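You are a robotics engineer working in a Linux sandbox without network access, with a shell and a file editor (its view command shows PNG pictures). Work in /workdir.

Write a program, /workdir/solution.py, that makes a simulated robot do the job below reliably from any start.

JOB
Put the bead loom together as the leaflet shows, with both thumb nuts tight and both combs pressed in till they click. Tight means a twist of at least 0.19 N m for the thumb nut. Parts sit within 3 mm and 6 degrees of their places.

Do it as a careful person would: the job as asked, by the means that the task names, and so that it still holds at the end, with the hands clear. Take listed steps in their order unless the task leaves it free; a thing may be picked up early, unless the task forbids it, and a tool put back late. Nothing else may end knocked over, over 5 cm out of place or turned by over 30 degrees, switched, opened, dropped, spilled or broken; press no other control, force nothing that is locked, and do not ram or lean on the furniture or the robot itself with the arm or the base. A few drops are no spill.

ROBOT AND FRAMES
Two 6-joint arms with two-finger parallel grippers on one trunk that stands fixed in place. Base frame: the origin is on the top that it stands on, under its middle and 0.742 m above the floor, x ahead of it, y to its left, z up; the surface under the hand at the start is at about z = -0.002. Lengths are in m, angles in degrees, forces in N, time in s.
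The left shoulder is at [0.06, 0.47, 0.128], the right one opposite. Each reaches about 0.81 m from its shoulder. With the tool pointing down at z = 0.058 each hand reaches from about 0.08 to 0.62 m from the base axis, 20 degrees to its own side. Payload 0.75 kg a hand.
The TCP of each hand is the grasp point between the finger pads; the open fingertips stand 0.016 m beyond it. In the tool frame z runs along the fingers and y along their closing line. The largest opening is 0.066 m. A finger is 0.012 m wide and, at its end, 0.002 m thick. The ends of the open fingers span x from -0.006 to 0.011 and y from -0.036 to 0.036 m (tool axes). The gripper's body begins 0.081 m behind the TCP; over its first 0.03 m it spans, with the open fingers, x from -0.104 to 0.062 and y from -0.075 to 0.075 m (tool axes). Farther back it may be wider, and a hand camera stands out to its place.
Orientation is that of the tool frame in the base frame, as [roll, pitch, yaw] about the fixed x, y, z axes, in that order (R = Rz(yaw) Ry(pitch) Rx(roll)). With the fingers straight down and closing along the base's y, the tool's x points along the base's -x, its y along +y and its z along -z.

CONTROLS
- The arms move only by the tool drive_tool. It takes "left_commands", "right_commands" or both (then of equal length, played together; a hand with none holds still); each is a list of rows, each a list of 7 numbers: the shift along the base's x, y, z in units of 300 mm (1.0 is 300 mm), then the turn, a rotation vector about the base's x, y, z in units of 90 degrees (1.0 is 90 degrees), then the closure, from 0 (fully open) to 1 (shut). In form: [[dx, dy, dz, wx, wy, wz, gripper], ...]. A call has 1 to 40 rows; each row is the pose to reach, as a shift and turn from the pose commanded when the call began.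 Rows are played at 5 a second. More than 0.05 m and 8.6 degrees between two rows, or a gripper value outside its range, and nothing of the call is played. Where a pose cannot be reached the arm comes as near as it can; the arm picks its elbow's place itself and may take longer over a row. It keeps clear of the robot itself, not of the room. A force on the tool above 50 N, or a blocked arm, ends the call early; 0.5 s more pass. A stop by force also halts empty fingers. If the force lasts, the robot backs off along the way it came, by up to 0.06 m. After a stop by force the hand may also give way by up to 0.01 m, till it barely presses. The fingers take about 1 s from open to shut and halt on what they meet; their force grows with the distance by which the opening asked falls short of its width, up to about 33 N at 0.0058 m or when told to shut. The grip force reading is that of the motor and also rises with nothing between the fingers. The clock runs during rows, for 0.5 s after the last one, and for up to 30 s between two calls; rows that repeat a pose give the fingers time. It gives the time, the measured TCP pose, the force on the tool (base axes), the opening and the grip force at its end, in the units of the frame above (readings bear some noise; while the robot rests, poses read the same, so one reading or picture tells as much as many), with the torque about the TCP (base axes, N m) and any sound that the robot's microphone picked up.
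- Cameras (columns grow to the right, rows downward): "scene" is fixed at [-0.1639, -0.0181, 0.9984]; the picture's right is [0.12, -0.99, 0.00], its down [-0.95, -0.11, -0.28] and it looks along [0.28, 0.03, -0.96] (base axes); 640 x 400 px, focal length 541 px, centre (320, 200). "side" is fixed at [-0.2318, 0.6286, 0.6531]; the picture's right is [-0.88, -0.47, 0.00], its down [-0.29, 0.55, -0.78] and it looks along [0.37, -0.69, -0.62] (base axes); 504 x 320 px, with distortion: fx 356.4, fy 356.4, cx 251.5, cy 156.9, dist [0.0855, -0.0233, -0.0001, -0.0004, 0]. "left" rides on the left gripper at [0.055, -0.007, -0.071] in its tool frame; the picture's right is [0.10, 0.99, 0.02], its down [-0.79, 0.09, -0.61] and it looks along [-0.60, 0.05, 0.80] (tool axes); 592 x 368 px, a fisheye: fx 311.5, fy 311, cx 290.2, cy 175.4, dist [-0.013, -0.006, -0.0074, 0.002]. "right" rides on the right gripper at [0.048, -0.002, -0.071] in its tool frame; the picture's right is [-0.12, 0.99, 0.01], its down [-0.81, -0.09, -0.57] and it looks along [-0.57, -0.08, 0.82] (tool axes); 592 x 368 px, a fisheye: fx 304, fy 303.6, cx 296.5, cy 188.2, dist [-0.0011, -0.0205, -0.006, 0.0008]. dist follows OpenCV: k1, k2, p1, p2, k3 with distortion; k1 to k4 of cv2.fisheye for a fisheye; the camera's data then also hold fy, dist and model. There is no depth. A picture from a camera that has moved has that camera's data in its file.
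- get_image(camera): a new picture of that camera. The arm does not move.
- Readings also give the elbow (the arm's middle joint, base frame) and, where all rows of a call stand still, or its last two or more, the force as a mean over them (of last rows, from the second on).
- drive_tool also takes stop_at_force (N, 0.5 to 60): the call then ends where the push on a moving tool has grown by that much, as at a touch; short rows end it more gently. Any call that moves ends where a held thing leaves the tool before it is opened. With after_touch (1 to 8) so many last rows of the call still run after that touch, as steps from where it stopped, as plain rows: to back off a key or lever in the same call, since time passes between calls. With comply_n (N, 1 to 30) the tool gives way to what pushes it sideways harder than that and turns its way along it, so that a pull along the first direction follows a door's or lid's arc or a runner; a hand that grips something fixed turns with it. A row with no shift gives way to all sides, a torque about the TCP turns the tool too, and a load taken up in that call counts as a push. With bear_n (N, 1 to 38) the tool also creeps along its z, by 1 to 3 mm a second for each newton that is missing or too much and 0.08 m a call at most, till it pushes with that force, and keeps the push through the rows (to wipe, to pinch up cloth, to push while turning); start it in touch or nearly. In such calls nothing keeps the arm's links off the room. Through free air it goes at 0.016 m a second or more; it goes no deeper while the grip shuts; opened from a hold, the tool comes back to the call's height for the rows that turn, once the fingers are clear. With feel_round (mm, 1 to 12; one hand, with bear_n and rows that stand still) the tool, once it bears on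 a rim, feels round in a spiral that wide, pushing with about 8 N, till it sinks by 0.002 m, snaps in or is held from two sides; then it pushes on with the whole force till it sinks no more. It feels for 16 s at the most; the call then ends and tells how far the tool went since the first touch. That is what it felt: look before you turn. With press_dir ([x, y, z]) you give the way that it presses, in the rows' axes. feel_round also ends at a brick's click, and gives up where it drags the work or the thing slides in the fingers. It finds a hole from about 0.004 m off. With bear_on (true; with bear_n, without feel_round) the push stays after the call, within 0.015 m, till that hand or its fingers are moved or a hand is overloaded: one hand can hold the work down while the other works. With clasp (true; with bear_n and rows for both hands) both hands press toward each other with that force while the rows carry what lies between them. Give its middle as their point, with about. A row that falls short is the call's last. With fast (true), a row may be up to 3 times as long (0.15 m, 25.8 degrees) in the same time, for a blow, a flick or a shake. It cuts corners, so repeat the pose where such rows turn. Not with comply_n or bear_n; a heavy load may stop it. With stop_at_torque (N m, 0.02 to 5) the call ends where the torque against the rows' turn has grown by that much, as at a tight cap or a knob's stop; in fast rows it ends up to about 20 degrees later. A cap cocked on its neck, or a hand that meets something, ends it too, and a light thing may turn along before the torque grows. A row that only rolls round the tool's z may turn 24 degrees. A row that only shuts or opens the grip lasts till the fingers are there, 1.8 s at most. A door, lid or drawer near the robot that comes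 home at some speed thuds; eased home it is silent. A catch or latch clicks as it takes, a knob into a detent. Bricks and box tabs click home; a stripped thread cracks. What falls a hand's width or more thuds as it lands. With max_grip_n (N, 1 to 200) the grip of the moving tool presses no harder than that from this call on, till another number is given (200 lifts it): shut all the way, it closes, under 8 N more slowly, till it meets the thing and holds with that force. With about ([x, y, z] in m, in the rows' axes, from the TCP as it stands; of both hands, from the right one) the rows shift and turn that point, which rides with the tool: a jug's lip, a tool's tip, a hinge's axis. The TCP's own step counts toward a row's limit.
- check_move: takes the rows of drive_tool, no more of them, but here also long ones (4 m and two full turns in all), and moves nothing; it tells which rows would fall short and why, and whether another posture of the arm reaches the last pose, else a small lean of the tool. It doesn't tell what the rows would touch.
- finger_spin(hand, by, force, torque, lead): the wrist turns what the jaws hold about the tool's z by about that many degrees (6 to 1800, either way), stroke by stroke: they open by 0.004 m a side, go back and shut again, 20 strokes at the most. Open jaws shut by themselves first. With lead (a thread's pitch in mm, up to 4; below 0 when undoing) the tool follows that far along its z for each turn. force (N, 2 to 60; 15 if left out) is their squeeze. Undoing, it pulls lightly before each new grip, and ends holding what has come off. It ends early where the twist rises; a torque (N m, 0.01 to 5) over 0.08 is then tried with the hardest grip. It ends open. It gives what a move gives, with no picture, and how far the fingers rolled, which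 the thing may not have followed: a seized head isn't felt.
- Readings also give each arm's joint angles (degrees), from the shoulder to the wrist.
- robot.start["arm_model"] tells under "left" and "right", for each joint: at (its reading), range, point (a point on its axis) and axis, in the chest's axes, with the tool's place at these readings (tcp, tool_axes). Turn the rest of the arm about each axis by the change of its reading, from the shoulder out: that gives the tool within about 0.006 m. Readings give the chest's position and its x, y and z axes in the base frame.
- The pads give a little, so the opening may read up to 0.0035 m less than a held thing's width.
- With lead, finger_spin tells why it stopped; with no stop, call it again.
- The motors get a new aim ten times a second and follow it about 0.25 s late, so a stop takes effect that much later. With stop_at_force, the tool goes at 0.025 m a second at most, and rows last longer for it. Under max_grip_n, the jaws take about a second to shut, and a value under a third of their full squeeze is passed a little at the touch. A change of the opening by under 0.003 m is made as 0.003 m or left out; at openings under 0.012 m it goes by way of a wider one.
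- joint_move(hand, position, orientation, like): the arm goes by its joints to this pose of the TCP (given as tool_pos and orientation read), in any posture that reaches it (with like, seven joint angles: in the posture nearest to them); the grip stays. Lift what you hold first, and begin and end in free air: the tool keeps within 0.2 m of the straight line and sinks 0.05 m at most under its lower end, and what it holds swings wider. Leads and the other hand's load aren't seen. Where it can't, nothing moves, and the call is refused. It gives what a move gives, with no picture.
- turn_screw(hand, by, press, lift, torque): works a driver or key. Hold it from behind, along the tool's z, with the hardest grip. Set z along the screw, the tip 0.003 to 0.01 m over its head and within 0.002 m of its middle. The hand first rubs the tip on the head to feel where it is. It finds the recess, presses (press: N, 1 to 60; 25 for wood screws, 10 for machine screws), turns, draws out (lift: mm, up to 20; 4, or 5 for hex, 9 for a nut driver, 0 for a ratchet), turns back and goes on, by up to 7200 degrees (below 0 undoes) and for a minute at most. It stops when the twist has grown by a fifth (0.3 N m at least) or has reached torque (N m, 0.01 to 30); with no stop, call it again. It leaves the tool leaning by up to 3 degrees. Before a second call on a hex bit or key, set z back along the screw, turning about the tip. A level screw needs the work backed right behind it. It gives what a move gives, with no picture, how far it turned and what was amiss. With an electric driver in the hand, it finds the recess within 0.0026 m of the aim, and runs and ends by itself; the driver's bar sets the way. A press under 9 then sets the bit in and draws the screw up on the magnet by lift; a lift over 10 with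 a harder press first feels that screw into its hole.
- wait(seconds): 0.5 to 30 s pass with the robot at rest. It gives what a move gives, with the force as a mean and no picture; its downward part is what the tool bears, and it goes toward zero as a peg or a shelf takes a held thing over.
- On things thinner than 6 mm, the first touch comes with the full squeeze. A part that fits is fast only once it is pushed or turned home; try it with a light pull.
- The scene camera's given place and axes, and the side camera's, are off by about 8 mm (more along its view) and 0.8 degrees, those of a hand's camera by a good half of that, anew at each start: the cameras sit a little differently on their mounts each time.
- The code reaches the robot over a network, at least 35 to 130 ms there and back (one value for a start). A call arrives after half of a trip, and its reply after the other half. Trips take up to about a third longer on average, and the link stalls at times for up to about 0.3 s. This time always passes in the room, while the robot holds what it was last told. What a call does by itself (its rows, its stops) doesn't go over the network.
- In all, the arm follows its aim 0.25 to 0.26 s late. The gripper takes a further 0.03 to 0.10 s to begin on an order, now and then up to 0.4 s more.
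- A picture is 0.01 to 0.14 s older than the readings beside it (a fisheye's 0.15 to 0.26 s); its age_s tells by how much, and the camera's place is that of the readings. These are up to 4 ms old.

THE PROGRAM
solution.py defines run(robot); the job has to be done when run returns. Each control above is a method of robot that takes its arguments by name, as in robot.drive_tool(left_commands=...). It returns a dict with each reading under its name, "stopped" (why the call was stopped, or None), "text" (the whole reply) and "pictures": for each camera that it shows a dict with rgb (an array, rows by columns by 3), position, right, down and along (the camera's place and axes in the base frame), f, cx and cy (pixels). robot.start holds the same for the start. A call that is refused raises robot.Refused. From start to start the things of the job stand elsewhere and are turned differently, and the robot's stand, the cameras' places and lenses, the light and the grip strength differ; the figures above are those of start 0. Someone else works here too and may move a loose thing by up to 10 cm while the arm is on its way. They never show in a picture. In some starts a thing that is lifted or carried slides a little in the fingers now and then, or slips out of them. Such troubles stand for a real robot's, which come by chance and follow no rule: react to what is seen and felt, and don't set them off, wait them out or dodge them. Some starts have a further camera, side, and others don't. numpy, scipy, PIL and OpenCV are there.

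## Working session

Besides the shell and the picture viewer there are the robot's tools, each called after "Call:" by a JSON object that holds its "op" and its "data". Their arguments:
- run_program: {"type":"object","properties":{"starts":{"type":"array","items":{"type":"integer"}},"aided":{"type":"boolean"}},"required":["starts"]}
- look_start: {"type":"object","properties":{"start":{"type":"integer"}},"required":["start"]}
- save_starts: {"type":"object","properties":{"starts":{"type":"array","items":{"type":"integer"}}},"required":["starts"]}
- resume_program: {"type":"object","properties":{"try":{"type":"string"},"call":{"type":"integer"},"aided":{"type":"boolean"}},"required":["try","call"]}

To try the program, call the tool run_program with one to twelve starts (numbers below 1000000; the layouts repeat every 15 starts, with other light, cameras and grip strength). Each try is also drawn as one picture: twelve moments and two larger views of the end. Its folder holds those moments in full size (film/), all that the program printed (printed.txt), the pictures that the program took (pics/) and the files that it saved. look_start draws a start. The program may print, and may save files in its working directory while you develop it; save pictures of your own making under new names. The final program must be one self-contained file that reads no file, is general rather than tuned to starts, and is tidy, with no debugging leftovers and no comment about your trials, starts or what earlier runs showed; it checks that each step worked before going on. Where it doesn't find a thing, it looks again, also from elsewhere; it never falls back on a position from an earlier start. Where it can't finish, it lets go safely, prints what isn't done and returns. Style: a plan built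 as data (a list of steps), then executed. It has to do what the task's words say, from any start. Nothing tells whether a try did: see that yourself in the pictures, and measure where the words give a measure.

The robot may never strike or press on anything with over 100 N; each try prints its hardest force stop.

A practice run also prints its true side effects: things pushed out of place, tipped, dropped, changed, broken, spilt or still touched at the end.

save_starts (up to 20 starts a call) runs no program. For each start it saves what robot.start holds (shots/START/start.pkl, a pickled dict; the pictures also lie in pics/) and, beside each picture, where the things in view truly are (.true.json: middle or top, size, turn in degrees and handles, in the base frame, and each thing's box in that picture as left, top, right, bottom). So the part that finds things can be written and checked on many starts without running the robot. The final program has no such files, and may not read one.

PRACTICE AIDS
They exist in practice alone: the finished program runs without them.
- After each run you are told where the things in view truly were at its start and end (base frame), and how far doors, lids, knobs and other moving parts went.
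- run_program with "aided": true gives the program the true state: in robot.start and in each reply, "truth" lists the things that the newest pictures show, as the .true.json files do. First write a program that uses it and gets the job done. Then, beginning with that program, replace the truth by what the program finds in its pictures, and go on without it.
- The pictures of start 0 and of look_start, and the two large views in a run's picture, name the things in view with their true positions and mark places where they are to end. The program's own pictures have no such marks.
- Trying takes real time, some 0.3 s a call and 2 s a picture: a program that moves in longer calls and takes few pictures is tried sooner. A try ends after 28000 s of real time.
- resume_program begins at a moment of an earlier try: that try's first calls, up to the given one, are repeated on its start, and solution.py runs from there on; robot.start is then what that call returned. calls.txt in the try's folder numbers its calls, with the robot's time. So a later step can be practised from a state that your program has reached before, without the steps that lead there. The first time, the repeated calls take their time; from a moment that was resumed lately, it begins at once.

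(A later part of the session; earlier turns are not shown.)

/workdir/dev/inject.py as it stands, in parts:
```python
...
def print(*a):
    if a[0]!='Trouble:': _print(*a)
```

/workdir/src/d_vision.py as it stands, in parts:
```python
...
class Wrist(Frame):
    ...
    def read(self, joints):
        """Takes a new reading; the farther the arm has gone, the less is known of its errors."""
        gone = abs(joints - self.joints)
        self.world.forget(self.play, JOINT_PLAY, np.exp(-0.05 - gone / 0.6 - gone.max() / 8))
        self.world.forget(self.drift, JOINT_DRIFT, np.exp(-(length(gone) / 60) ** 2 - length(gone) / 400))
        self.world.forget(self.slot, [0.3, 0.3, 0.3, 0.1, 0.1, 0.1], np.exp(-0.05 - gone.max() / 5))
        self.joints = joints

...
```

Call:
{"op": "run_program", "data": {"starts": [27,28,29,30,31,32,33,34,35,36,37,38]}}

```text
start 27: the program ran to its end; ended at 1067 s after 730 calls; force stops 0; side effects: none; picture: runs/015_start27/film.png
truly, at the start (base frame, m): loom base middle [0.157, 0.012, 0.025], turned -112.0 degrees; loom end middle [0.208, 0.241, 0.042], turned -3.0 degrees; roller middle [0.169, 0.324, 0.021], turned -93.0 degrees; loom end middle [0.165, -0.248, 0.042], turned -6.0 degrees; roller middle [0.114, -0.323, 0.021], turned -96.0 degrees; thread spool middle [0.203, -0.333, 0.032], turned -96.0 degrees; warp comb middle [0.081, 0.247, 0.022], turned -3.0 degrees; thumb nut middle [0.08, 0.328, 0.022], turned 87.0 degrees; warp comb middle [0.039, -0.234, 0.022], turned -6.0 degrees; thumb nut middle [0.025, -0.314, 0.022], turned 84.0 degrees; loom leaflet middle [0.411, 0.01, 0.131], turned -91.0 degrees; brooch back middle [0.395, 0.323, 0.034], turned -92.0 degrees; steel bench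 block middle [0.395, 0.323, 0.012], turned -92.0 degrees; left loom parts board middle [0.167, 0.28, 0.009], turned -93.0 degrees; wire jig plate middle [0.389, -0.377, 0.006], turned -92.0 degrees; right loom parts board middle [0.119, -0.28, 0.009], turned -96.0 degrees
truly, at the end (base frame, m): loom base middle [0.158, 0.016, 0.025], turned -115.0 degrees; loom end middle [0.198, 0.102, 0.051], turned 65.0 degrees; roller middle [0.218, 0.143, 0.057], turned -115.0 degrees; loom end middle [0.117, -0.07, 0.051], turned -115.0 degrees; roller middle [0.097, -0.111, 0.057], turned -115.0 degrees; thread spool middle [0.158, 0.017, 0.04], turned -65.0 degrees; warp comb middle [0.201, 0.108, 0.087], turned 65.0 degrees; thumb nut middle [0.18, 0.064, 0.035], turned 40.0 degrees; warp comb middle [0.114, -0.076, 0.087], turned -115.0 degrees; thumb nut middle [0.135, -0.031, 0.035], turned 49.0 degrees; left loom parts board middle [0.167, 0.28, 0.009], turned -93.0 degrees; right loom parts board middle [0.119, -0.28, 0.009], turned -96.0 degrees; brooch back middle [0.395, 0.323, 0.034], turned -92.0 degrees; steel bench block middle [0.395, 0.323, 0.012], turned -92.0 degrees; wire jig plate middle [0.389, -0.377, 0.006], turned -92.0 degrees; loom leaflet middle [0.411, 0.01, 0.131], turned -91.0 degrees
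The loom is together.
real 1192

start 28: the program ran to its end; ended at 1102 s after 778 calls; force stops 0; side effects: none; picture: runs/015_start28/film.png
truly, at the start (base frame, m): loom base middle [0.128, 0.012, 0.026], turned -97.0 degrees; loom end middle [0.232, 0.248, 0.044], turned 2.0 degrees; roller middle [0.185, 0.329, 0.022], turned -88.0 degrees; loom end middle [0.192, -0.225, 0.044], turned -6.0 degrees; roller middle [0.14, -0.303, 0.022], turned -96.0 degrees; thread spool middle [0.231, -0.312, 0.033], turned -96.0 degrees; warp comb middle [0.103, 0.242, 0.024], turned 2.0 degrees; thumb nut middle [0.094, 0.325, 0.024], turned 92.0 degrees; warp comb middle [0.063, -0.212, 0.024], turned -6.0 degrees; thumb nut middle [0.049, -0.294, 0.024], turned 84.0 degrees; loom leaflet middle [0.421, -0.009, 0.132], turned -93.0 degrees; right loom parts board middle [0.144, -0.258, 0.01], turned -96.0 degrees; brooch back middle [0.407, 0.34, 0.035], turned -93.0 degrees; left loom parts board middle [0.187, 0.284, 0.01], turned -88.0 degrees; wire jig plate middle [0.395, -0.36, 0.007], turned -93.0 degrees; steel bench block middle [0.407, 0.34, 0.013], turned -93.0 degrees
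truly, at the end (base frame, m): loom base middle [0.126, 0.014, 0.026], turned -102.0 degrees; loom end middle [0.146, 0.109, 0.053], turned 79.0 degrees; roller middle [0.156, 0.155, 0.059], turned -101.0 degrees; loom end middle [0.106, -0.082, 0.053], turned -102.0 degrees; roller middle [0.097, -0.128, 0.059], turned -102.0 degrees; thread spool middle [0.126, 0.014, 0.042], turned -42.0 degrees; warp comb middle [0.147, 0.116, 0.089], turned 79.0 degrees; thumb nut middle [0.137, 0.066, 0.036], turned -116.0 degrees; warp comb middle [0.105, -0.089, 0.089], turned -102.0 degrees; thumb nut middle [0.115, -0.039, 0.036], turned -74.0 degrees; left loom parts board middle [0.188, 0.283, 0.01], turned -87.0 degrees; right loom parts board middle [0.144, -0.259, 0.01], turned -96.0 degrees; brooch back middle [0.407, 0.34, 0.035], turned -93.0 degrees; steel bench block middle [0.407, 0.34, 0.013], turned -93.0 degrees; wire jig plate middle [0.395, -0.36, 0.007], turned -93.0 degrees; loom leaflet middle [0.421, -0.009, 0.132], turned -93.0 degrees
The loom is together.
real 1172

start 29: the program ran to its end; ended at 1028 s after 703 calls; force stops 0; side effects: none; picture: runs/015_start29/film.png
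truly, at the start (base frame, m): loom base middle [0.178, 0.023, 0.021], turned -98.0 degrees; loom end middle [0.225, 0.267, 0.038], turned 4.0 degrees; roller middle [0.18, 0.34, 0.018], turned -86.0 degrees; loom end middle [0.174, -0.218, 0.038], turned -2.0 degrees; roller middle [0.131, -0.293, 0.018], turned -92.0 degrees; thread spool middle [0.215, -0.295, 0.028], turned -92.0 degrees; warp comb middle [0.106, 0.259, 0.019], turned 4.0 degrees; thumb nut middle [0.096, 0.334, 0.019], turned 94.0 degrees; warp comb middle [0.054, -0.215, 0.019], turned -2.0 degrees; thumb nut middle [0.047, -0.291, 0.019], turned 88.0 degrees; loom leaflet middle [0.421, 0.024, 0.129], turned -93.0 degrees; brooch back middle [0.42, 0.342, 0.034], turned -94.0 degrees; left loom parts board middle [0.183, 0.299, 0.006], turned -86.0 degrees; steel bench block middle [0.42, 0.342, 0.011], turned -94.0 degrees; right loom parts board middle [0.132, -0.251, 0.006], turned -92.0 degrees; wire jig plate middle [0.393, -0.358, 0.004], turned -94.0 degrees
truly, at the end (base frame, m): loom base middle [0.177, 0.038, 0.021], turned -105.0 degrees; loom end middle [0.201, 0.125, 0.046], turned 75.0 degrees; roller middle [0.212, 0.166, 0.052], turned -105.0 degrees; loom end middle [0.155, -0.049, 0.046], turned -105.0 degrees; roller middle [0.144, -0.091, 0.052], turned -105.0 degrees; thread spool middle [0.178, 0.038, 0.036], turned -45.0 degrees; warp comb middle [0.202, 0.131, 0.08], turned 75.0 degrees; thumb nut middle [0.19, 0.086, 0.031], turned -102.0 degrees; warp comb middle [0.153, -0.055, 0.08], turned -105.0 degrees; thumb nut middle [0.165, -0.01, 0.031], turned -49.0 degrees; left loom parts board middle [0.182, 0.299, 0.006], turned -86.0 degrees; right loom parts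 board middle [0.132, -0.253, 0.006], turned -92.0 degrees; wire jig plate middle [0.393, -0.358, 0.004], turned -94.0 degrees; brooch back middle [0.42, 0.342, 0.034], turned -94.0 degrees; steel bench block middle [0.42, 0.342, 0.011], turned -94.0 degrees; loom leaflet middle [0.421, 0.024, 0.129], turned -93.0 degrees
The loom is together.
real 1174

start 30: the program ran to its end; ended at 992 s after 673 calls; force stops 0; side effects: none; picture: runs/015_start30/film.png
truly, at the start (base frame, m): loom base middle [0.138, 0.01, 0.024], turned -85.0 degrees; loom end middle [0.181, 0.246, 0.042], turned 8.0 degrees; roller middle [0.127, 0.32, 0.02], turned -82.0 degrees; loom end middle [0.236, -0.221, 0.042], turned 1.0 degrees; roller middle [0.194, -0.302, 0.02], turned -89.0 degrees; thread spool middle [0.284, -0.3, 0.031], turned -89.0 degrees; warp comb middle [0.056, 0.228, 0.022], turned 8.0 degrees; thumb nut middle [0.039, 0.307, 0.022], turned 98.0 degrees; warp comb middle [0.109, -0.223, 0.022], turned 1.0 degrees; thumb nut middle [0.105, -0.304, 0.022], turned 91.0 degrees; loom leaflet middle [0.421, 0.038, 0.13], turned -87.0 degrees; right loom parts board middle [0.193, -0.258, 0.008], turned -89.0 degrees; wire jig plate middle [0.451, -0.324, 0.006], turned -84.0 degrees; brooch back middle [0.361, 0.37, 0.033], turned -84.0 degrees; steel bench block middle [0.361, 0.37, 0.011], turned -84.0 degrees; left loom parts board middle [0.134, 0.276, 0.008], turned -82.0 degrees
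truly, at the end (base frame, m): loom base middle [0.136, 0.016, 0.024], turned -88.0 degrees; loom end middle [0.133, 0.111, 0.05], turned 92.0 degrees; roller middle [0.132, 0.157, 0.056], turned -88.0 degrees; loom end middle [0.139, -0.079, 0.05], turned -88.0 degrees; roller middle [0.141, -0.125, 0.056], turned -88.0 degrees; thread spool middle [0.135, 0.016, 0.039], turned -20.0 degrees; warp comb middle [0.132, 0.118, 0.086], turned 92.0 degrees; thumb nut middle [0.134, 0.069, 0.034], turned 107.0 degrees; warp comb middle [0.139, -0.085, 0.086], turned -88.0 degrees; thumb nut middle [0.138, -0.036, 0.034], turned 138.0 degrees; right loom parts board middle [0.193, -0.258, 0.008], turned -89.0 degrees; left loom parts board middle [0.134, 0.277, 0.008], turned -82.0 degrees; brooch back middle [0.361, 0.37, 0.033], turned -84.0 degrees; steel bench block middle [0.361, 0.37, 0.011], turned -84.0 degrees; wire jig plate middle [0.451, -0.324, 0.006], turned -84.0 degrees; loom leaflet middle [0.421, 0.038, 0.13], turned -87.0 degrees
The loom is together.
real 1044

start 31: the program ran to its end; ended at 1091 s after 750 calls; force stops 0; side effects: none; picture: runs/015_start31/film.png
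truly, at the start (base frame, m): loom base middle [0.153, -0.004, 0.023], turned -84.0 degrees; loom end middle [0.174, 0.241, 0.04], turned 2.0 degrees; roller middle [0.132, 0.314, 0.02], turned -88.0 degrees; loom end middle [0.212, -0.229, 0.04], turned 4.0 degrees; roller middle [0.177, -0.306, 0.02], turned -86.0 degrees; thread spool middle [0.259, -0.301, 0.03], turned -86.0 degrees; warp comb middle [0.057, 0.237, 0.021], turned 2.0 degrees; thumb nut middle [0.05, 0.311, 0.021], turned 92.0 degrees; warp comb middle [0.095, -0.236, 0.021], turned 4.0 degrees; thumb nut middle [0.095, -0.311, 0.021], turned 94.0 degrees; loom leaflet middle [0.408, 0.047, 0.132], turned -88.0 degrees; brooch back middle [0.376, 0.359, 0.033], turned -86.0 degrees; steel bench block middle [0.376, 0.359, 0.012], turned -86.0 degrees; right loom parts board middle [0.175, -0.265, 0.009], turned -86.0 degrees; left loom parts board middle [0.134, 0.274, 0.009], turned -88.0 degrees; wire jig plate middle [0.44, -0.339, 0.007], turned -86.0 degrees
truly, at the end (base frame, m): loom base middle [0.16, 0.002, 0.023], turned -94.0 degrees; loom end middle [0.167, 0.09, 0.047], turned 86.0 degrees; roller middle [0.171, 0.132, 0.053], turned -94.0 degrees; loom end middle [0.153, -0.086, 0.047], turned -94.0 degrees; roller middle [0.151, -0.128, 0.053], turned -94.0 degrees; thread spool middle [0.16, 0.003, 0.038], turned -24.0 degrees; warp comb middle [0.168, 0.096, 0.08], turned 86.0 degrees; thumb nut middle [0.164, 0.05, 0.033], turned -128.0 degrees; warp comb middle [0.153, -0.092, 0.08], turned -94.0 degrees; thumb nut middle [0.156, -0.046, 0.033], turned -89.0 degrees; right loom parts board middle [0.175, -0.265, 0.009], turned -86.0 degrees; left loom parts board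 middle [0.134, 0.274, 0.009], turned -88.0 degrees; steel bench block middle [0.376, 0.359, 0.012], turned -86.0 degrees; loom leaflet middle [0.408, 0.047, 0.132], turned -88.0 degrees; wire jig plate middle [0.44, -0.339, 0.007], turned -86.0 degrees
The loom is together.
real 1216

start 32: the program ran to its end; ended at 935 s after 654 calls; force stops 0; side effects: none; picture: runs/015_start32/film.png
truly, at the start (base frame, m): loom base middle [0.15, -0.029, 0.025], turned -88.0 degrees; loom end middle [0.179, 0.238, 0.042], turned -4.0 degrees; roller middle [0.144, 0.317, 0.022], turned -94.0 degrees; loom end middle [0.212, -0.233, 0.042], turned 3.0 degrees; roller middle [0.175, -0.311, 0.022], turned -87.0 degrees; thread spool middle [0.26, -0.307, 0.032], turned -87.0 degrees; warp comb middle [0.059, 0.247, 0.023], turned -4.0 degrees; thumb nut middle [0.06, 0.323, 0.023], turned 86.0 degrees; warp comb middle [0.092, -0.238, 0.023], turned 3.0 degrees; thumb nut middle [0.09, -0.315, 0.023], turned 93.0 degrees; loom leaflet middle [0.417, 0.005, 0.132], turned -83.0 degrees; wire jig plate middle [0.437, -0.347, 0.008], turned -87.0 degrees; right loom parts board middle [0.173, -0.269, 0.01], turned -87.0 degrees; brooch back middle [0.385, 0.351, 0.037], turned -87.0 degrees; steel bench block middle [0.385, 0.351, 0.014], turned -87.0 degrees; left loom parts board middle [0.141, 0.276, 0.01], turned -94.0 degrees
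truly, at the end (base frame, m): loom base middle [0.143, -0.027, 0.025], turned -95.0 degrees; loom end middle [0.151, 0.063, 0.05], turned 86.0 degrees; roller middle [0.155, 0.107, 0.056], turned -95.0 degrees; loom end middle [0.136, -0.117, 0.05], turned -94.0 degrees; roller middle [0.133, -0.161, 0.056], turned -94.0 degrees; thread spool middle [0.144, -0.026, 0.04], turned -26.0 degrees; warp comb middle [0.151, 0.07, 0.084], turned 86.0 degrees; thumb nut middle [0.147, 0.023, 0.035], turned -4.0 degrees; warp comb middle [0.136, -0.124, 0.084], turned -94.0 degrees; thumb nut middle [0.139, -0.077, 0.035], turned 47.0 degrees; right loom parts board middle [0.173, -0.27, 0.01], turned -87.0 degrees; left loom parts board middle [0.141, 0.276, 0.01], turned -94.0 degrees; brooch back middle [0.385, 0.351, 0.037], turned -87.0 degrees; steel bench block middle [0.385, 0.351, 0.014], turned -87.0 degrees; wire jig plate middle [0.437, -0.347, 0.008], turned -87.0 degrees; loom leaflet middle [0.417, 0.005, 0.132], turned -83.0 degrees
The loom is together.
real 1041

start 33: the program ran to its end; ended at 948 s after 666 calls; force stops 0; side effects: none; picture: runs/015_start33/film.png
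truly, at the start (base frame, m): loom base middle [0.194, 0.011, 0.019], turned -97.0 degrees; loom end middle [0.222, 0.254, 0.036], turned 4.0 degrees; roller middle [0.176, 0.327, 0.016], turned -86.0 degrees; loom end middle [0.198, -0.245, 0.036], turned 2.0 degrees; roller middle [0.16, -0.321, 0.016], turned -88.0 degrees; thread spool middle [0.244, -0.319, 0.026], turned -88.0 degrees; warp comb middle [0.103, 0.246, 0.017], turned 4.0 degrees; thumb nut middle [0.093, 0.321, 0.017], turned 94.0 degrees; warp comb middle [0.079, -0.248, 0.017], turned 2.0 degrees; thumb nut middle [0.077, -0.324, 0.017], turned 92.0 degrees; loom leaflet middle [0.415, -0.008, 0.127], turned -91.0 degrees; brooch back middle [0.398, 0.326, 0.033], turned -91.0 degrees; steel bench block middle [0.398, 0.326, 0.009], turned -91.0 degrees; left loom parts board middle [0.179, 0.286, 0.005], turned -86.0 degrees; right loom parts board middle [0.159, -0.28, 0.005], turned -88.0 degrees; wire jig plate middle [0.407, -0.374, 0.003], turned -91.0 degrees
truly, at the end (base frame, m): loom base middle [0.19, 0.019, 0.019], turned -98.0 degrees; loom end middle [0.203, 0.107, 0.044], turned 82.0 degrees; roller middle [0.209, 0.15, 0.05], turned -98.0 degrees; loom end middle [0.178, -0.07, 0.044], turned -98.0 degrees; roller middle [0.172, -0.113, 0.05], turned -98.0 degrees; thread spool middle [0.19, 0.019, 0.034], turned -28.0 degrees; warp comb middle [0.204, 0.113, 0.077], turned 82.0 degrees; thumb nut middle [0.197, 0.067, 0.029], turned 63.0 degrees; warp comb middle [0.177, -0.076, 0.077], turned -98.0 degrees; thumb nut middle [0.183, -0.03, 0.029], turned 102.0 degrees; right loom parts board middle [0.159, -0.28, 0.005], turned -88.0 degrees; left loom parts board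 middle [0.179, 0.286, 0.005], turned -86.0 degrees; brooch back middle [0.398, 0.326, 0.033], turned -91.0 degrees; steel bench block middle [0.398, 0.326, 0.009], turned -91.0 degrees; wire jig plate middle [0.407, -0.374, 0.003], turned -91.0 degrees; loom leaflet middle [0.415, -0.008, 0.127], turned -91.0 degrees
The loom is together.
real 1028

start 34: the program ran to its end; ended at 1070 s after 770 calls; force stops 0; side effects: none; picture: runs/015_start34/film.png
truly, at the start (base frame, m): loom base middle [0.201, -0.007, 0.02], turned -89.0 degrees; loom end middle [0.23, 0.218, 0.039], turned -5.0 degrees; roller middle [0.193, 0.303, 0.017], turned -95.0 degrees; loom end middle [0.206, -0.252, 0.039], turned -3.0 degrees; roller middle [0.158, -0.332, 0.017], turned -93.0 degrees; thread spool middle [0.249, -0.337, 0.028], turned -93.0 degrees; warp comb middle [0.102, 0.228, 0.018], turned -5.0 degrees; thumb nut middle [0.103, 0.31, 0.018], turned 85.0 degrees; warp comb middle [0.078, -0.245, 0.018], turned -3.0 degrees; thumb nut middle [0.068, -0.327, 0.018], turned 87.0 degrees; loom leaflet middle [0.427, -0.039, 0.126], turned -95.0 degrees; brooch back middle [0.425, 0.302, 0.03], turned -95.0 degrees; steel bench block middle [0.425, 0.302, 0.008], turned -95.0 degrees; left loom parts board middle [0.19, 0.259, 0.004], turned -95.0 degrees; right loom parts board middle [0.161, -0.287, 0.004], turned -93.0 degrees; wire jig plate middle [0.387, -0.397, 0.001], turned -95.0 degrees
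truly, at the end (base frame, m): loom base middle [0.2, 0.011, 0.02], turned -96.0 degrees; loom end middle [0.209, 0.108, 0.047], turned 84.0 degrees; roller middle [0.215, 0.154, 0.053], turned -96.0 degrees; loom end middle [0.19, -0.085, 0.047], turned -96.0 degrees; roller middle [0.185, -0.132, 0.053], turned -96.0 degrees; thread spool middle [0.199, 0.011, 0.036], turned -26.0 degrees; warp comb middle [0.21, 0.115, 0.083], turned 84.0 degrees; thumb nut middle [0.205, 0.064, 0.031], turned -64.0 degrees; warp comb middle [0.19, -0.092, 0.083], turned -96.0 degrees; thumb nut middle [0.194, -0.042, 0.031], turned -27.0 degrees; left loom parts board middle [0.19, 0.258, 0.004], turned -94.0 degrees; right loom parts board middle [0.161, -0.287, 0.004], turned -93.0 degrees; brooch back middle [0.425, 0.302, 0.03], turned -95.0 degrees; steel bench block middle [0.425, 0.302, 0.008], turned -95.0 degrees; wire jig plate middle [0.387, -0.397, 0.001], turned -95.0 degrees; loom leaflet middle [0.427, -0.039, 0.126], turned -95.0 degrees
The loom is together.
real 1118

start 35: the program ran to its end; ended at 1035 s after 742 calls; force stops 0; side effects: none; picture: runs/015_start35/film.png
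truly, at the start (base frame, m): loom base middle [0.123, -0.005, 0.025], turned -96.0 degrees; loom end middle [0.193, 0.221, 0.042], turned -11.0 degrees; roller middle [0.167, 0.307, 0.021], turned -101.0 degrees; loom end middle [0.18, -0.258, 0.042], turned -8.0 degrees; roller middle [0.127, -0.33, 0.021], turned -98.0 degrees; thread spool middle [0.214, -0.342, 0.032], turned -98.0 degrees; warp comb middle [0.07, 0.245, 0.023], turned -11.0 degrees; thumb nut middle [0.081, 0.324, 0.023], turned 79.0 degrees; warp comb middle [0.057, -0.24, 0.023], turned -8.0 degrees; thumb nut middle [0.041, -0.318, 0.023], turned 82.0 degrees; loom leaflet middle [0.409, -0.038, 0.131], turned -93.0 degrees; brooch back middle [0.398, 0.308, 0.033], turned -93.0 degrees; steel bench block middle [0.398, 0.308, 0.012], turned -93.0 degrees; left loom parts board middle [0.158, 0.264, 0.009], turned -101.0 degrees; right loom parts board middle [0.133, -0.287, 0.009], turned -98.0 degrees; wire jig plate middle [0.379, -0.392, 0.007], turned -93.0 degrees
truly, at the end (base frame, m): loom base middle [0.137, -0.015, 0.025], turned -108.0 degrees; loom end middle [0.166, 0.074, 0.05], turned 71.0 degrees; roller middle [0.181, 0.117, 0.056], turned -108.0 degrees; loom end middle [0.107, -0.103, 0.05], turned -108.0 degrees; roller middle [0.094, -0.147, 0.056], turned -108.0 degrees; thread spool middle [0.137, -0.014, 0.04], turned -59.0 degrees; warp comb middle [0.168, 0.08, 0.085], turned 71.0 degrees; thumb nut middle [0.153, 0.034, 0.035], turned 64.0 degrees; warp comb middle [0.105, -0.11, 0.085], turned -108.0 degrees; thumb nut middle [0.12, -0.064, 0.035], turned 35.0 degrees; left loom parts board middle [0.158, 0.265, 0.009], turned -101.0 degrees; right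 loom parts board middle [0.122, -0.287, 0.009], turned -97.0 degrees; brooch back middle [0.398, 0.308, 0.033], turned -93.0 degrees; steel bench block middle [0.398, 0.308, 0.012], turned -93.0 degrees; wire jig plate middle [0.379, -0.392, 0.007], turned -93.0 degrees; loom leaflet middle [0.409, -0.038, 0.131], turned -93.0 degrees
Trouble: the hand met something
Trouble: the right nut slipped
The loom is together.
real 1167

start 36: the program ran to its end; ended at 1185 s after 792 calls; force stops 0; side effects: none; picture: runs/015_start36/film.png
truly, at the start (base frame, m): loom base middle [0.118, 0.021, 0.025], turned -86.0 degrees; loom end middle [0.203, 0.245, 0.043], turned 0.0 degrees; roller middle [0.16, 0.327, 0.021], turned -90.0 degrees; loom end middle [0.217, -0.225, 0.043], turned 0.0 degrees; roller middle [0.173, -0.307, 0.021], turned -90.0 degrees; thread spool middle [0.263, -0.307, 0.032], turned -90.0 degrees; warp comb middle [0.075, 0.245, 0.022], turned 0.0 degrees; thumb nut middle [0.07, 0.327, 0.022], turned 90.0 degrees; warp comb middle [0.089, -0.224, 0.022], turned 0.0 degrees; thumb nut middle [0.083, -0.306, 0.022], turned 90.0 degrees; loom leaflet middle [0.417, 0.012, 0.131], turned -90.0 degrees; brooch back middle [0.388, 0.352, 0.031], turned -90.0 degrees; steel bench block middle [0.388, 0.352, 0.011], turned -90.0 degrees; left loom parts board middle [0.16, 0.282, 0.009], turned -90.0 degrees; right loom parts board middle [0.174, -0.262, 0.009], turned -90.0 degrees; wire jig plate middle [0.408, -0.348, 0.005], turned -90.0 degrees
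truly, at the end (base frame, m): loom base middle [0.118, 0.012, 0.025], turned -93.0 degrees; loom end middle [0.122, 0.108, 0.051], turned 87.0 degrees; roller middle [0.125, 0.155, 0.057], turned -93.0 degrees; loom end middle [0.113, -0.084, 0.051], turned -93.0 degrees; roller middle [0.112, -0.131, 0.057], turned -93.0 degrees; thread spool middle [0.118, 0.012, 0.04], turned -33.0 degrees; warp comb middle [0.122, 0.115, 0.087], turned 87.0 degrees; thumb nut middle [0.12, 0.065, 0.035], turned 139.0 degrees; warp comb middle [0.113, -0.091, 0.087], turned -93.0 degrees; thumb nut middle [0.115, -0.041, 0.035], turned 177.0 degrees; right loom parts board middle [0.174, -0.262, 0.009], turned -90.0 degrees; left loom parts board middle [0.16, 0.282, 0.009], turned -90.0 degrees; brooch back middle [0.388, 0.352, 0.031], turned -90.0 degrees; steel bench block middle [0.388, 0.352, 0.011], turned -90.0 degrees; wire jig plate middle [0.408, -0.348, 0.005], turned -90.0 degrees; loom leaflet middle [0.417, 0.012, 0.131], turned -90.0 degrees
Trouble: the left end slipped
Trouble: the left nut is not where it was
The loom is together.
real 1327

start 37: the program ran to its end; ended at 1209 s after 834 calls; force stops 0; side effects: none; picture: runs/015_start37/film.png
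truly, at the start (base frame, m): loom base middle [0.157, 0.026, 0.022], turned -107.0 degrees; loom end middle [0.171, 0.262, 0.039], turned 8.0 degrees; roller middle [0.12, 0.331, 0.019], turned -82.0 degrees; loom end middle [0.216, -0.216, 0.039], turned 5.0 degrees; roller middle [0.182, -0.296, 0.019], turned -85.0 degrees; thread spool middle [0.266, -0.288, 0.029], turned -85.0 degrees; warp comb middle [0.053, 0.245, 0.02], turned 8.0 degrees; thumb nut middle [0.037, 0.319, 0.02], turned 98.0 degrees; warp comb middle [0.097, -0.227, 0.02], turned 5.0 degrees; thumb nut middle [0.099, -0.303, 0.02], turned 95.0 degrees; loom leaflet middle [0.41, 0.069, 0.13], turned -87.0 degrees; brooch back middle [0.366, 0.371, 0.034], turned -86.0 degrees; steel bench block middle [0.366, 0.371, 0.011], turned -86.0 degrees; right loom parts board middle [0.179, -0.254, 0.007], turned -85.0 degrees; wire jig plate middle [0.43, -0.327, 0.005], turned -86.0 degrees; left loom parts board middle [0.126, 0.29, 0.007], turned -82.0 degrees
truly, at the end (base frame, m): loom base middle [0.155, 0.029, 0.022], turned -112.0 degrees; loom end middle [0.188, 0.112, 0.046], turned 69.0 degrees; roller middle [0.203, 0.152, 0.052], turned -111.0 degrees; loom end middle [0.121, -0.054, 0.046], turned -112.0 degrees; roller middle [0.105, -0.094, 0.052], turned -112.0 degrees; thread spool middle [0.155, 0.029, 0.037], turned -42.0 degrees; warp comb middle [0.191, 0.118, 0.08], turned 69.0 degrees; thumb nut middle [0.173, 0.074, 0.032], turned -20.0 degrees; warp comb middle [0.119, -0.06, 0.08], turned -112.0 degrees; thumb nut middle [0.137, -0.017, 0.032], turned -32.0 degrees; right loom parts board middle [0.178, -0.254, 0.007], turned -85.0 degrees; left loom parts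 board middle [0.126, 0.292, 0.007], turned -82.0 degrees; brooch back middle [0.366, 0.371, 0.034], turned -86.0 degrees; steel bench block middle [0.366, 0.371, 0.011], turned -86.0 degrees; wire jig plate middle [0.43, -0.327, 0.005], turned -86.0 degrees; loom leaflet middle [0.41, 0.069, 0.13], turned -87.0 degrees
Trouble: the left comb did not click
The loom is together.
real 1449

start 38: the program ran to its end; ended at 1118 s after 778 calls; force stops 0; side effects: none; picture: runs/015_start38/film.png
truly, at the start (base frame, m): loom base middle [0.169, -0.032, 0.014], turned -113.0 degrees; loom end middle [0.186, 0.255, 0.03], turned 1.0 degrees; roller middle [0.146, 0.326, 0.011], turned -89.0 degrees; loom end middle [0.16, -0.243, 0.03], turned -5.0 degrees; roller middle [0.116, -0.312, 0.011], turned -95.0 degrees; thread spool middle [0.196, -0.319, 0.021], turned -95.0 degrees; warp comb middle [0.072, 0.252, 0.012], turned 1.0 degrees; thumb nut middle [0.066, 0.324, 0.012], turned 91.0 degrees; warp comb middle [0.047, -0.234, 0.012], turned -5.0 degrees; thumb nut middle [0.036, -0.306, 0.012], turned 85.0 degrees; loom leaflet middle [0.411, 0.025, 0.123], turned -89.0 degrees; brooch back middle [0.407, 0.316, 0.025], turned -95.0 degrees; steel bench block middle [0.407, 0.316, 0.004], turned -95.0 degrees; right loom parts board middle [0.119, -0.273, 0.0], turned -95.0 degrees; wire jig plate middle [0.371, -0.383, -0.001], turned -95.0 degrees; left loom parts board middle [0.147, 0.287, 0.0], turned -89.0 degrees
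truly, at the end (base frame, m): loom base middle [0.175, -0.03, 0.014], turned -120.0 degrees; loom end middle [0.218, 0.044, 0.038], turned 61.0 degrees; roller middle [0.237, 0.08, 0.043], turned -119.0 degrees; loom end middle [0.133, -0.105, 0.038], turned -120.0 degrees; roller middle [0.113, -0.141, 0.043], turned -120.0 degrees; thread spool middle [0.176, -0.03, 0.028], turned -69.0 degrees; warp comb middle [0.221, 0.05, 0.07], turned 61.0 degrees; thumb nut middle [0.199, 0.011, 0.023], turned -54.0 degrees; warp comb middle [0.13, -0.11, 0.07], turned -120.0 degrees; thumb nut middle [0.152, -0.071, 0.023], turned -32.0 degrees; left loom parts board middle [0.147, 0.288, 0.0], turned -89.0 degrees; right loom parts board middle [0.119, -0.274, 0.0], turned -95.0 degrees; brooch back middle [0.407, 0.316, 0.025], turned -95.0 degrees; steel bench block middle [0.407, 0.316, 0.004], turned -95.0 degrees; wire jig plate middle [0.371, -0.383, -0.001], turned -95.0 degrees; loom leaflet middle [0.411, 0.025, 0.123], turned -89.0 degrees
The loom is together.
real 1249
```

```bash
cd /workdir && cp -r src old/src15 && python3 dev/st.py 015; for r in 27 28 29 30 31 32 33 34 35 36 37 38; do python3 - $r <<'E'
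import sys,re
L=open(f'/workdir/runs/015_start{sys.argv[1]}/trace.txt').read().split('# STEP')
o=[]
for b in L:
    if b.startswith(' tighten'):
        w=re.findall(r'# wring (\S+)',b); o.append(f"{len(w)}:"+' '.join(f'{float(x)*100:.0f}' for x in w[-9:]))
    if b.startswith(' click'):
        w=re.findall(r'# pressed (\S+) (\S+)',b); o.append('c'+','.join(f'{float(x[1]):.0f}' for x in w))
print(sys.argv[1],' | '.join(o))
E
done
```

```text
27 Ren1 Len1f Rnu1 T37:36,33,22 Lnu1f T37:39,32,12 Rco1~snap Lco1~snap Rro1 Lro1 Rsp1 | seat 0.44 look 0.47 F 24
28 Ren1 Len1f Rnu1f T40:41,10,10 Lnu1 T39:40,36,17 Rco1f C26~snap Lco1(slid [4, 0, 1, 1, 1, 0])~snap Rro1f Lro1 Rsp1f | seat 0.54 look 0.51 F 31
29 Ren1 Len1f Rnu1 T28:45,26,21 Lnu1f T28:36,31,27 Rco1 C14~snap Lco1f~snap Rro1f(grips 2) Lro1f Rsp1f | seat 0.42 look 0.47 F 23
30 Ren1 Len1 Rnu1f T30:36,31,29 Lnu1f T32:38,37,29 Rco1(slid [4, 0, 1, 0, 1, 0])~snap Lco1(slid [-4, 0, 1, 1, 0, 0])~snap Rro1 Lro1 Rsp1 | seat 0.58 look 0.48 F 22
31 Ren2f Len2f Rnu1 T29:30,29,27 Lnu1f T29:30,27,25 Rco1~snap Lco1~snap Rro2f Lro2 Rsp1f | seat 0.53 look 0.54 F 21
32 Ren1f Len1f Rnu1 T26:36,33,23 Lnu1 T25:45,36,13 Rco1f C26~snap Lco1 C20~snap Rro1 Lro1f Rsp1f | seat 0.53 look 0.51 F 25
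33 Ren2f Len1 Rnu1 T24:36,34,21 Lnu1 T24:38,33,25 Rco1 C26~snap Lco1 C26~snap Rro1 Lro1f Rsp1 | seat 0.49 look 0.44 F 25
34 Ren1 Len1 Rnu1 T40:42,13,4 Lnu1 T38:37,35,19 Rco1f~snap Lco1f~snap Rro1ff Lro1 Rsp1 | seat 0.5 look 0.54 F 18
35 Ren0 !hand met something! Ren1 Len1 Rnu0 !right nut slipped! berth>Rnu1 T33:30,26,26 Lnu1 T31:36,32,27 Rco1f C14~snap Lco1~snap Rro1 Lro1f Rsp1f | seat 0.55 look 0.51 F 25
36 Ren1 Len0 !left end slipped! berth>Len1f Rnu1 T43:37,33,32 Lnu0 !left nut is not where it was! berth>Lnu1 T36:41,26,24 Rco1f~snap Lco1~snap Rro1 Lro1f Rsp1 | seat 0.49 look -0.05 F 21
37 Ren1f Len2f Rnu1 T34:28,27,27 Lnu1 T32:31,31,27 Rco1 C20~snap Lco1 C44 !left comb did not click! C20~snap Rro1 Lro2fff Rsp1 | seat 0.5 look 0.51 F 42
38 Ren1f Len1f Rnu1 T37:33,33,32 Lnu1 T36:31,28,26 Rco1f~snap Lco1~snap Rro1 Lro1f Rsp1f | seat 0.55 look 0.48 F 28
27 21:1 0 3 6 3 10 22 33 36 | 13:-3 3 6 0 7 2 12 32 39
28 27:3 3 0 3 2 -1 4 10 41 | 19:-1 -1 2 2 1 5 17 36 40 | c12,14,26
29 38:5 0 -2 5 -3 1 26 21 45 | 19:0 -1 3 1 5 23 31 27 36 | c10
30 9:0 2 -2 1 2 12 29 31 36 | 14:4 6 4 0 4 3 29 38 37
31 34:-4 0 12 20 27 29 26 14 30 | 29:1 -1 6 27 22 18 20 30 25
32 28:1 8 4 -3 4 1 23 33 36 | 20:2 2 3 2 0 1 13 36 45 | c11,20,24 | c10,21
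33 29:0 1 -3 1 6 1 21 34 36 | 12:8 6 -3 -2 2 9 25 33 38 | c12,16,21 | c12,21,24
34 29:-1 -3 -6 3 -3 1 1 13 42 | 11:-1 0 3 4 -2 4 19 35 37
35 34:7 9 16 30 15 24 22 21 26 | 14:1 6 1 2 7 21 27 36 32 | c15
36 24:-2 0 -3 2 4 16 33 32 37 | 29:0 -2 4 3 21 26 24 24 41
37 39:5 10 18 18 10 13 18 16 27 | 32:3 19 19 19 19 22 31 27 31 | c13,14 | c12,17,23,29,40,40 | c9,19
38 34:0 2 -6 2 1 14 33 32 33 | 24:3 1 3 10 3 14 31 28 26
```

```bash
cd /workdir && python3 dev/br.py 015_start35 "STEP fit right nut" "STEP tighten" v | cut -c1-230 | head -50; echo; echo ======; grep -n -B12 -A14 "TROUBLE" runs/015_start36/trace.txt | grep -v -e '  fit ' -e '# short' | sed -E "s/'hardest press[^']*'//; s/ +/ /g" | cut -c1-200
```

```text
STEP fit right nut | 
83:14 (214.7,264.0,163.3) F(4,-7,1) M-0.04 w65.9  | c | chose 15.9 90.4 5.0 0.0 | 
85:15 (12.8,-293.4,83.8) F(-1,1,5) M0.02 w65.9  | P18 | look right nut 0.6 3 | 
87:5 (15.0,-301.5,57.4) F(-0,8,0) M-0.05 w41.9  | P19 | look right nut 0.8 1 | 
89:3 (16.4,-303.9,46.0) F(2,0,5) M0.0 w41.9  | 
90:4 (14.9,-304.3,34.4) F(-2,0,4) M0.02 w35.0  | 
91:2 (15.7,-303.0,34.5) F(1,1,0) M-0.02 w35.0  | 
92:1 max_grip_n=200 (15.6,-302.5,34.4) F(-1,4,0) M-0.01 w25.4  | 
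93:5 (15.2,-302.6,50.2) F(0,0,-1) M-0.02 w0.0 STOP5 the held thing left the tool [sync] | 
TROUBLE the right nut slipped | 
STEP fit right nut | 
94:1 (15.2,-302.6,50.2) F(0,0,-2) M-0.01 w8.0  | 
95:6 (15.2,-302.6,84.2) F(2,-5,-2) M-0.04 w8.0  | 
96:1 (15.1,-302.6,84.2) F(1,-4,-0) M0.03 w65.9  | 
97:11 (138.8,-297.8,93.3) F(3,7,1) M-0.05 w65.9  | P20 | P21 | look right board 0.8 1 | BERTH 0.7 95.0 | c | chose 15.3 91.1 5.0 0.0 | 
101:11 (9.9,-295.9,84.1) F(-1,-0,4) M0.06 w65.9  | P22 | look right nut 0.6 1 | 
103:4 (14.2,-302.0,57.5) F(-4,7,-0) M-0.04 w41.9  | P23 | look right nut 0.8 1 | 
105:3 (15.7,-302.1,47.6) F(-2,0,5) M0.01 w41.9  | 
106:5 (16.9,-303.2,34.4) F(-1,0,5) M0.0 w35.0  | 
107:2 (15.7,-303.6,34.5) F(-1,-0,-2) M0.03 w35.0  | 
108:1 max_grip_n=200 (15.8,-303.6,34.5) F(0,0,1) M0.05 w25.3  | 
109:5 (15.3,-303.7,50.8) F(-1,1,-8) M-0.06 w25.3  | 
110:3 (15.3,-303.8,63.4) F(-1,2,-7) M-0.03 w25.3  | P24 | look 0.6 1 | look right nut 0.7 1 | in hand [-0.2 -0.1 -0.6 0.4 -0.5 0.0] | c | chose 13.9 82.9 5.7 0.8 | 
113:15 (113.7,-41.2,69.1) F(-0,2,4) M0.01 w25.3  | P25 | look base 0.7 1 | look right nut 0.7 1 | 
115:5 (110.1,-44.4,67.1) F(1,4,2) M0.04 w25.3  | 
116:3 (109.9,-43.5,64.4) F(0,2,2) M0.02 w25.3  | 
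117:2 (110.9,-43.6,62.1) F(-1,1,3) M0.04 w25.3  | P26 | look base 0.7 1 | look right nut 0.7 1 | hover [-0.2 0.4 15.2 0.3 0.1 -0.2] | 
119:2 (111.1,-44.3,61.1) F(-0,-2,-0) M-0.08 w25.3  | 
120:2 (111.2,-44.3,61.1) F(-2,-6,-1) M0.01 w25.3  | 
121:2 (111.2,-44.3,61.1) F(-0,-4,0) M0.03 w25.3  | 
122:2 (110.7,-41.9,61.2) F(0,5,1) M0.06 w25.3  | 
123:2 (110.9,-44.4,61.3) F(-0,0,-1) M-0.03 w25.3  | trimmed [-0.3 -0.8 14.6 0.0 0.2 0.0] | 
124:3 (111.6,-44.4,58.4) F(0,-5,1) M-0.01 w25.3  | sink 2.8 [0.4 -0.8] | 
125:3 (110.8,-43.7,57.7) F(-1,-5,4) M0.04 w25.3  | sink 3.5 [-0.4 -0.1] | 
126:4 (111.5,-42.8,54.0) F(-1,-5,5) M0.0 w25.3  | sink 7.2 [0.2 0.7] | 
127:4 (111.5,-42.6,53.9) F(1,3,16) M0.03 w25.3  | sink 7.3 [0.2 1.0] | touch [0.2 1.0 7.2 0.3 0.0 0.2] | P27 | look base 0.7 1 | look right nut 0.7 1 | seen [-0.5 0.1 6.8 0.3 0.2 -0.1] | 
129:1 (111.7,-43.7,49.1) F(1,2,4) M0.06 w35.4  | 
130:6 (111.8,-43.7,80.1) F(0,-0,-6) M-0.02 w35.4  | 
131:1 (111.7,-43.9,80.6) F(0,-0,-6) M-0.03 w65.9  | P28 | look base 0.8 1 | seated 0.7 160.3 [-0.0 -0.4 6.2]

======
138-52 image left pic 11
140- # look 0.82 1
144- # look left end 0.67 3
145- # in hand [ 0.09 0.04 0.03 -0.05 -0.17 -0. ]
146-53 check every row is in reach
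147- # chose 0.36 3.89 0.36 0.0
148-54 left=21 t=79.3 p=[0.1875, 0.215, 0.1123] F=[-2.7, 1.8, -0.1] Mz=-0.02 w=0.0 stopped in row 5 (left hand): the held thing left the tool [sync] 
149: # TROUBLE the left end slipped
150- # STEP fit left end
151-55 left=1 t=80.4 p=[0.1877, 0.2147, 0.1123] F=[1.8, -2.3, 0.9] Mz=-0.03 w=0.008 
152-56 left=6 t=82.2 p=[0.1874, 0.215, 0.1476] F=[0.0, -0.9, -6.5] Mz=0.03 w=0.008 
154-57 left=1 t=83.9 p=[0.1874, 0.215, 0.1481] F=[-0.2, -1.5, -6.4] Mz=0.03 w=0.0656 
155-58 left=7 t=86.0 p=[0.1757, 0.259, 0.1402] F=[0.4, -2.1, 4.6] Mz=-0.05 w=0.0656 
157-59 image left pic 12
159-60 image left pic 13
163- # look left board 0.54 3
--
800- # STEP fit left nut
801-371 right=15 t=561.9 p=[0.2013, -0.2591, 0.1637] F=[2.9, 6.4, 2.1] Mz=0.01 w=0.066 
803-372 check every row is in reach
804- # chose 16.81 -81.87 5.0 0.0
805-373 left=12 t=566.1 p=[0.0474, 0.2908, 0.0847] F=[-1.2, -1.2, 4.2] Mz=-0.03 w=0.0655 
807-374 image left pic 38
811- # look left nut -0.05 3
812: # TROUBLE the left nut is not where it was
813- # STEP fit left nut
814-375 left=6 t=570.4 p=[0.0467, 0.2892, 0.1179] F=[-0.3, 6.9, -2.7] Mz=0.0 w=0.0655 
816-376 left=1 t=571.2 p=[0.0467, 0.2892, 0.1178] F=[0.5, 7.1, -2.6] Mz=-0.03 w=0.0655 
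817-377 left=8 t=573.5 p=[0.1264, 0.3043, 0.0912] F=[2.9, -8.3, 1.0] Mz=-0.03 w=0.0655 
819-378 image left pic 39
821-379 image left pic 40
824- # look left board 0.69 2
825- # BERTH 0.6 124.84
826-380 check every row is in reach
```

```bash
cd /workdir && cat dev/nut.py | head -30; python3 dev/br.py 015_start37 "STEP tighten right" "STEP fit left" v | tail -42 | sed -E 's/\([-0-9.,]*\) F/F/' | cut -c1-100 | tr '\n' ' '; echo; echo; python3 dev/br.py 015_start31 "STEP tighten left" "STEP fit" v | tail -28 | sed -E 's/\([-0-9.,]*\) F/F/' | cut -c1-100 | tr '\n' ' '
```

```text
import sys,re,glob
d=sorted(glob.glob(f'/workdir/runs/*{sys.argv[1]}'))[-1]; L=open(d+'/trace.txt').read().split('\n'); N=int(sys.argv[2]) if len(sys.argv)>2 else 900
for side in ('right','left'):
    a=[i for i,l in enumerate(L) if f'STEP tighten {side}' in l]
    if not a: continue
    out=''; nut=base=''
    for l in L[a[0]+1:]:
        if '# STEP' in l: break
        s=l.strip(); f=re.findall(r'-?\d+\.?\d*',s)
        if s.startswith("TRUE ('loom base"): base=f"{float(f[0])*1e3:.0f},{float(f[1])*1e3:.0f},{float(f[3]):.0f}"
        if s.startswith('# sweep'): out+=f"\n [{base}] sw{f[0]} h{float(f[1]):.1f} dz{float(f[4]):.0f}: "
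        if s.startswith('# spin'): out+=f"s{float(f[0])*100:.0f} "
        if s.startswith('# wring'): out+=f"{float(f[0])*100:.0f} "
        if s.startswith('# at'): out+='|'
        if s.startswith('# TROUBLE'): out+=s[:70]
    print(side,out[:N])
307:2 F(-0,0,0) M0.04 w24.4  |  308:1 F(1,3,-0) M-0.02 w33.4  |  309:4 fast=True F(1,4,0) M0.0 w33.4  |  310:1 max_grip_n=200 F(0,1,0) M-0.01 w24.2  |  311:3 F(-0,4,6) M0.01 w24.2  |  312:4 F(0,6,7) M0.02 w24.2  | wring 0.0 |  313:3 F(1,7,14) M0.02 w24.2  |  314:4 F(0,2,13) M0.21 w24.2  | wring 0.2 |  315:3 F(0,5,12) M0.27 w24.2  | wring 0.3 |  316:2 F(1,3,10) M0.28 w24.2  | wring 0.3 |  317:2 F(-0,3,7) M0.23 w24.4  | wring 0.2 |  318:3 F(-1,9,16) M0.14 w24.4  |  319:3 F(-1,4,10) M0.05 w24.4  | wring 0.1 |  320:3 F(-1,6,14) M0.1 w24.4  | wring 0.1 |  321:2 F(0,6,5) M-0.05 w24.4  |  322:1 F(2,5,1) M0.04 w33.4  |  323:1 F(-1,-1,-6) M0.04 w33.4  |  324:4 F(0,2,5) M0.0 w33.4  |  325:2 F(-0,2,4) M0.0 w33.4  |  326:4 fast=True F(1,4,0) M0.0 w33.4  |  327:1 max_grip_n=200 F(-0,0,0) M0.01 w24.2  |  328:3 F(1,8,11) M-0.03 w24.2  |  329:4 F(2,6,9) M0.18 w24.4  | wring 0.2 |  330:3 F(0,2,4) M0.18 w24.1  | wring 0.2 |  331:3 F(1,8,15) M0.06 w24.1  |  332:3 F(-1,-4,7) M0.1 w24.0  | wring 0.1 |  333:3 F(-2,-5,12) M0.06 w24.0  |  334:3 F(-2,-3,12) M0.13 w24.0  | wring 0.1 |  335:3 F(-3,-2,12) M0.18 w24.0  | wring 0.2 |  336:2 F(-2,-4,12) M0.16 w24.0  | wring 0.2 |  337:2 F(1,11,5) M-0.04 w24.0  |  338:1 F(1,6,2) M0.03 w34.0  |  339:1 F(-0,-1,-6) M0.0 w34.0  |  340:3 F(0,2,4) M-0.02 w34.0  |  341:4 fast=True F(-1,-5,-1) M0.01 w34.0  |  342:1 max_grip_n=200 F(-2,-4,-1) M-0.02 w24.4  |  343:3 F(1,-1,11) M-0.08 w24.4  |  344:4 F(0,4,6) M0.27 w24.0  | wring 0.3 |  345:2 F(-0,0,0) M0.13 w24.0  |  346:1 F(-0,-1,-1) M0.01 w34.0  |  347:6 F(-0,-1,-6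) M0.03 w34.0  |  348:1 F(0,2,-5) M0.02 w66.0  | P32 | look base 0.8 1 | seated 0.7 164.4 [0.4 -0.0 0.3] 

513:2 F(-0,-1,2) M-0.01 w23.9  |  514:1 F(0,-2,-0) M0.01 w32.9  |  515:5 fast=True F(1,-2,-1) M0.05 w32.9  |  516:1 max_grip_n=200 F(-1,2,-1) M-0.04 w23.6  |  517:3 F(-1,0,4) M0.01 w23.6  |  518:4 F(1,-2,9) M0.01 w23.6  | wring 0.0 |  519:4 F(2,-4,12) M-0.01 w23.6  | wring -0.0 |  520:4 F(1,-0,2) M0.06 w23.6  | wring 0.1 |  521:3 F(1,-2,13) M0.01 w23.6  |  522:4 F(3,-3,10) M0.27 w23.6  | wring 0.3 |  523:2 F(2,-6,12) M0.22 w23.9  | wring 0.2 |  524:2 F(3,-4,10) M0.18 w23.9  | wring 0.2 |  525:2 F(2,-0,10) M0.2 w23.9  | wring 0.2 |  526:2 F(1,0,3) M-0.02 w23.9  |  527:1 F(1,1,-0) M0.0 w32.9  |  528:1 F(-0,1,-6) M0.05 w32.9  |  529:3 F(1,-3,4) M0.02 w32.9  |  530:2 F(0,-2,4) M0.01 w32.9  |  531:5 fast=True F(-0,-3,0) M0.03 w32.9  |  532:1 max_grip_n=200 F(-1,2,-0) M-0.04 w23.6  |  533:3 F(2,-5,9) M0.02 w23.6  |  534:4 F(0,3,1) M0.3 w23.9  | wring 0.3 |  535:3 F(3,-9,17) M0.09 w23.9  |  536:2 F(2,-4,12) M0.25 w23.9  | wring 0.2 |  537:2 F(-0,-1,-0) M0.03 w23.9  |  538:1 F(1,-2,-0) M-0.01 w32.9  |  539:6 F(0,2,-6) M-0.02 w32.9  |  540:1 F(2,-5,-5) M-0.04 w65.7  | P47 | look base 0.8 1 | seated 0.7 132.8 [0.1 0.4 0.2] 
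```

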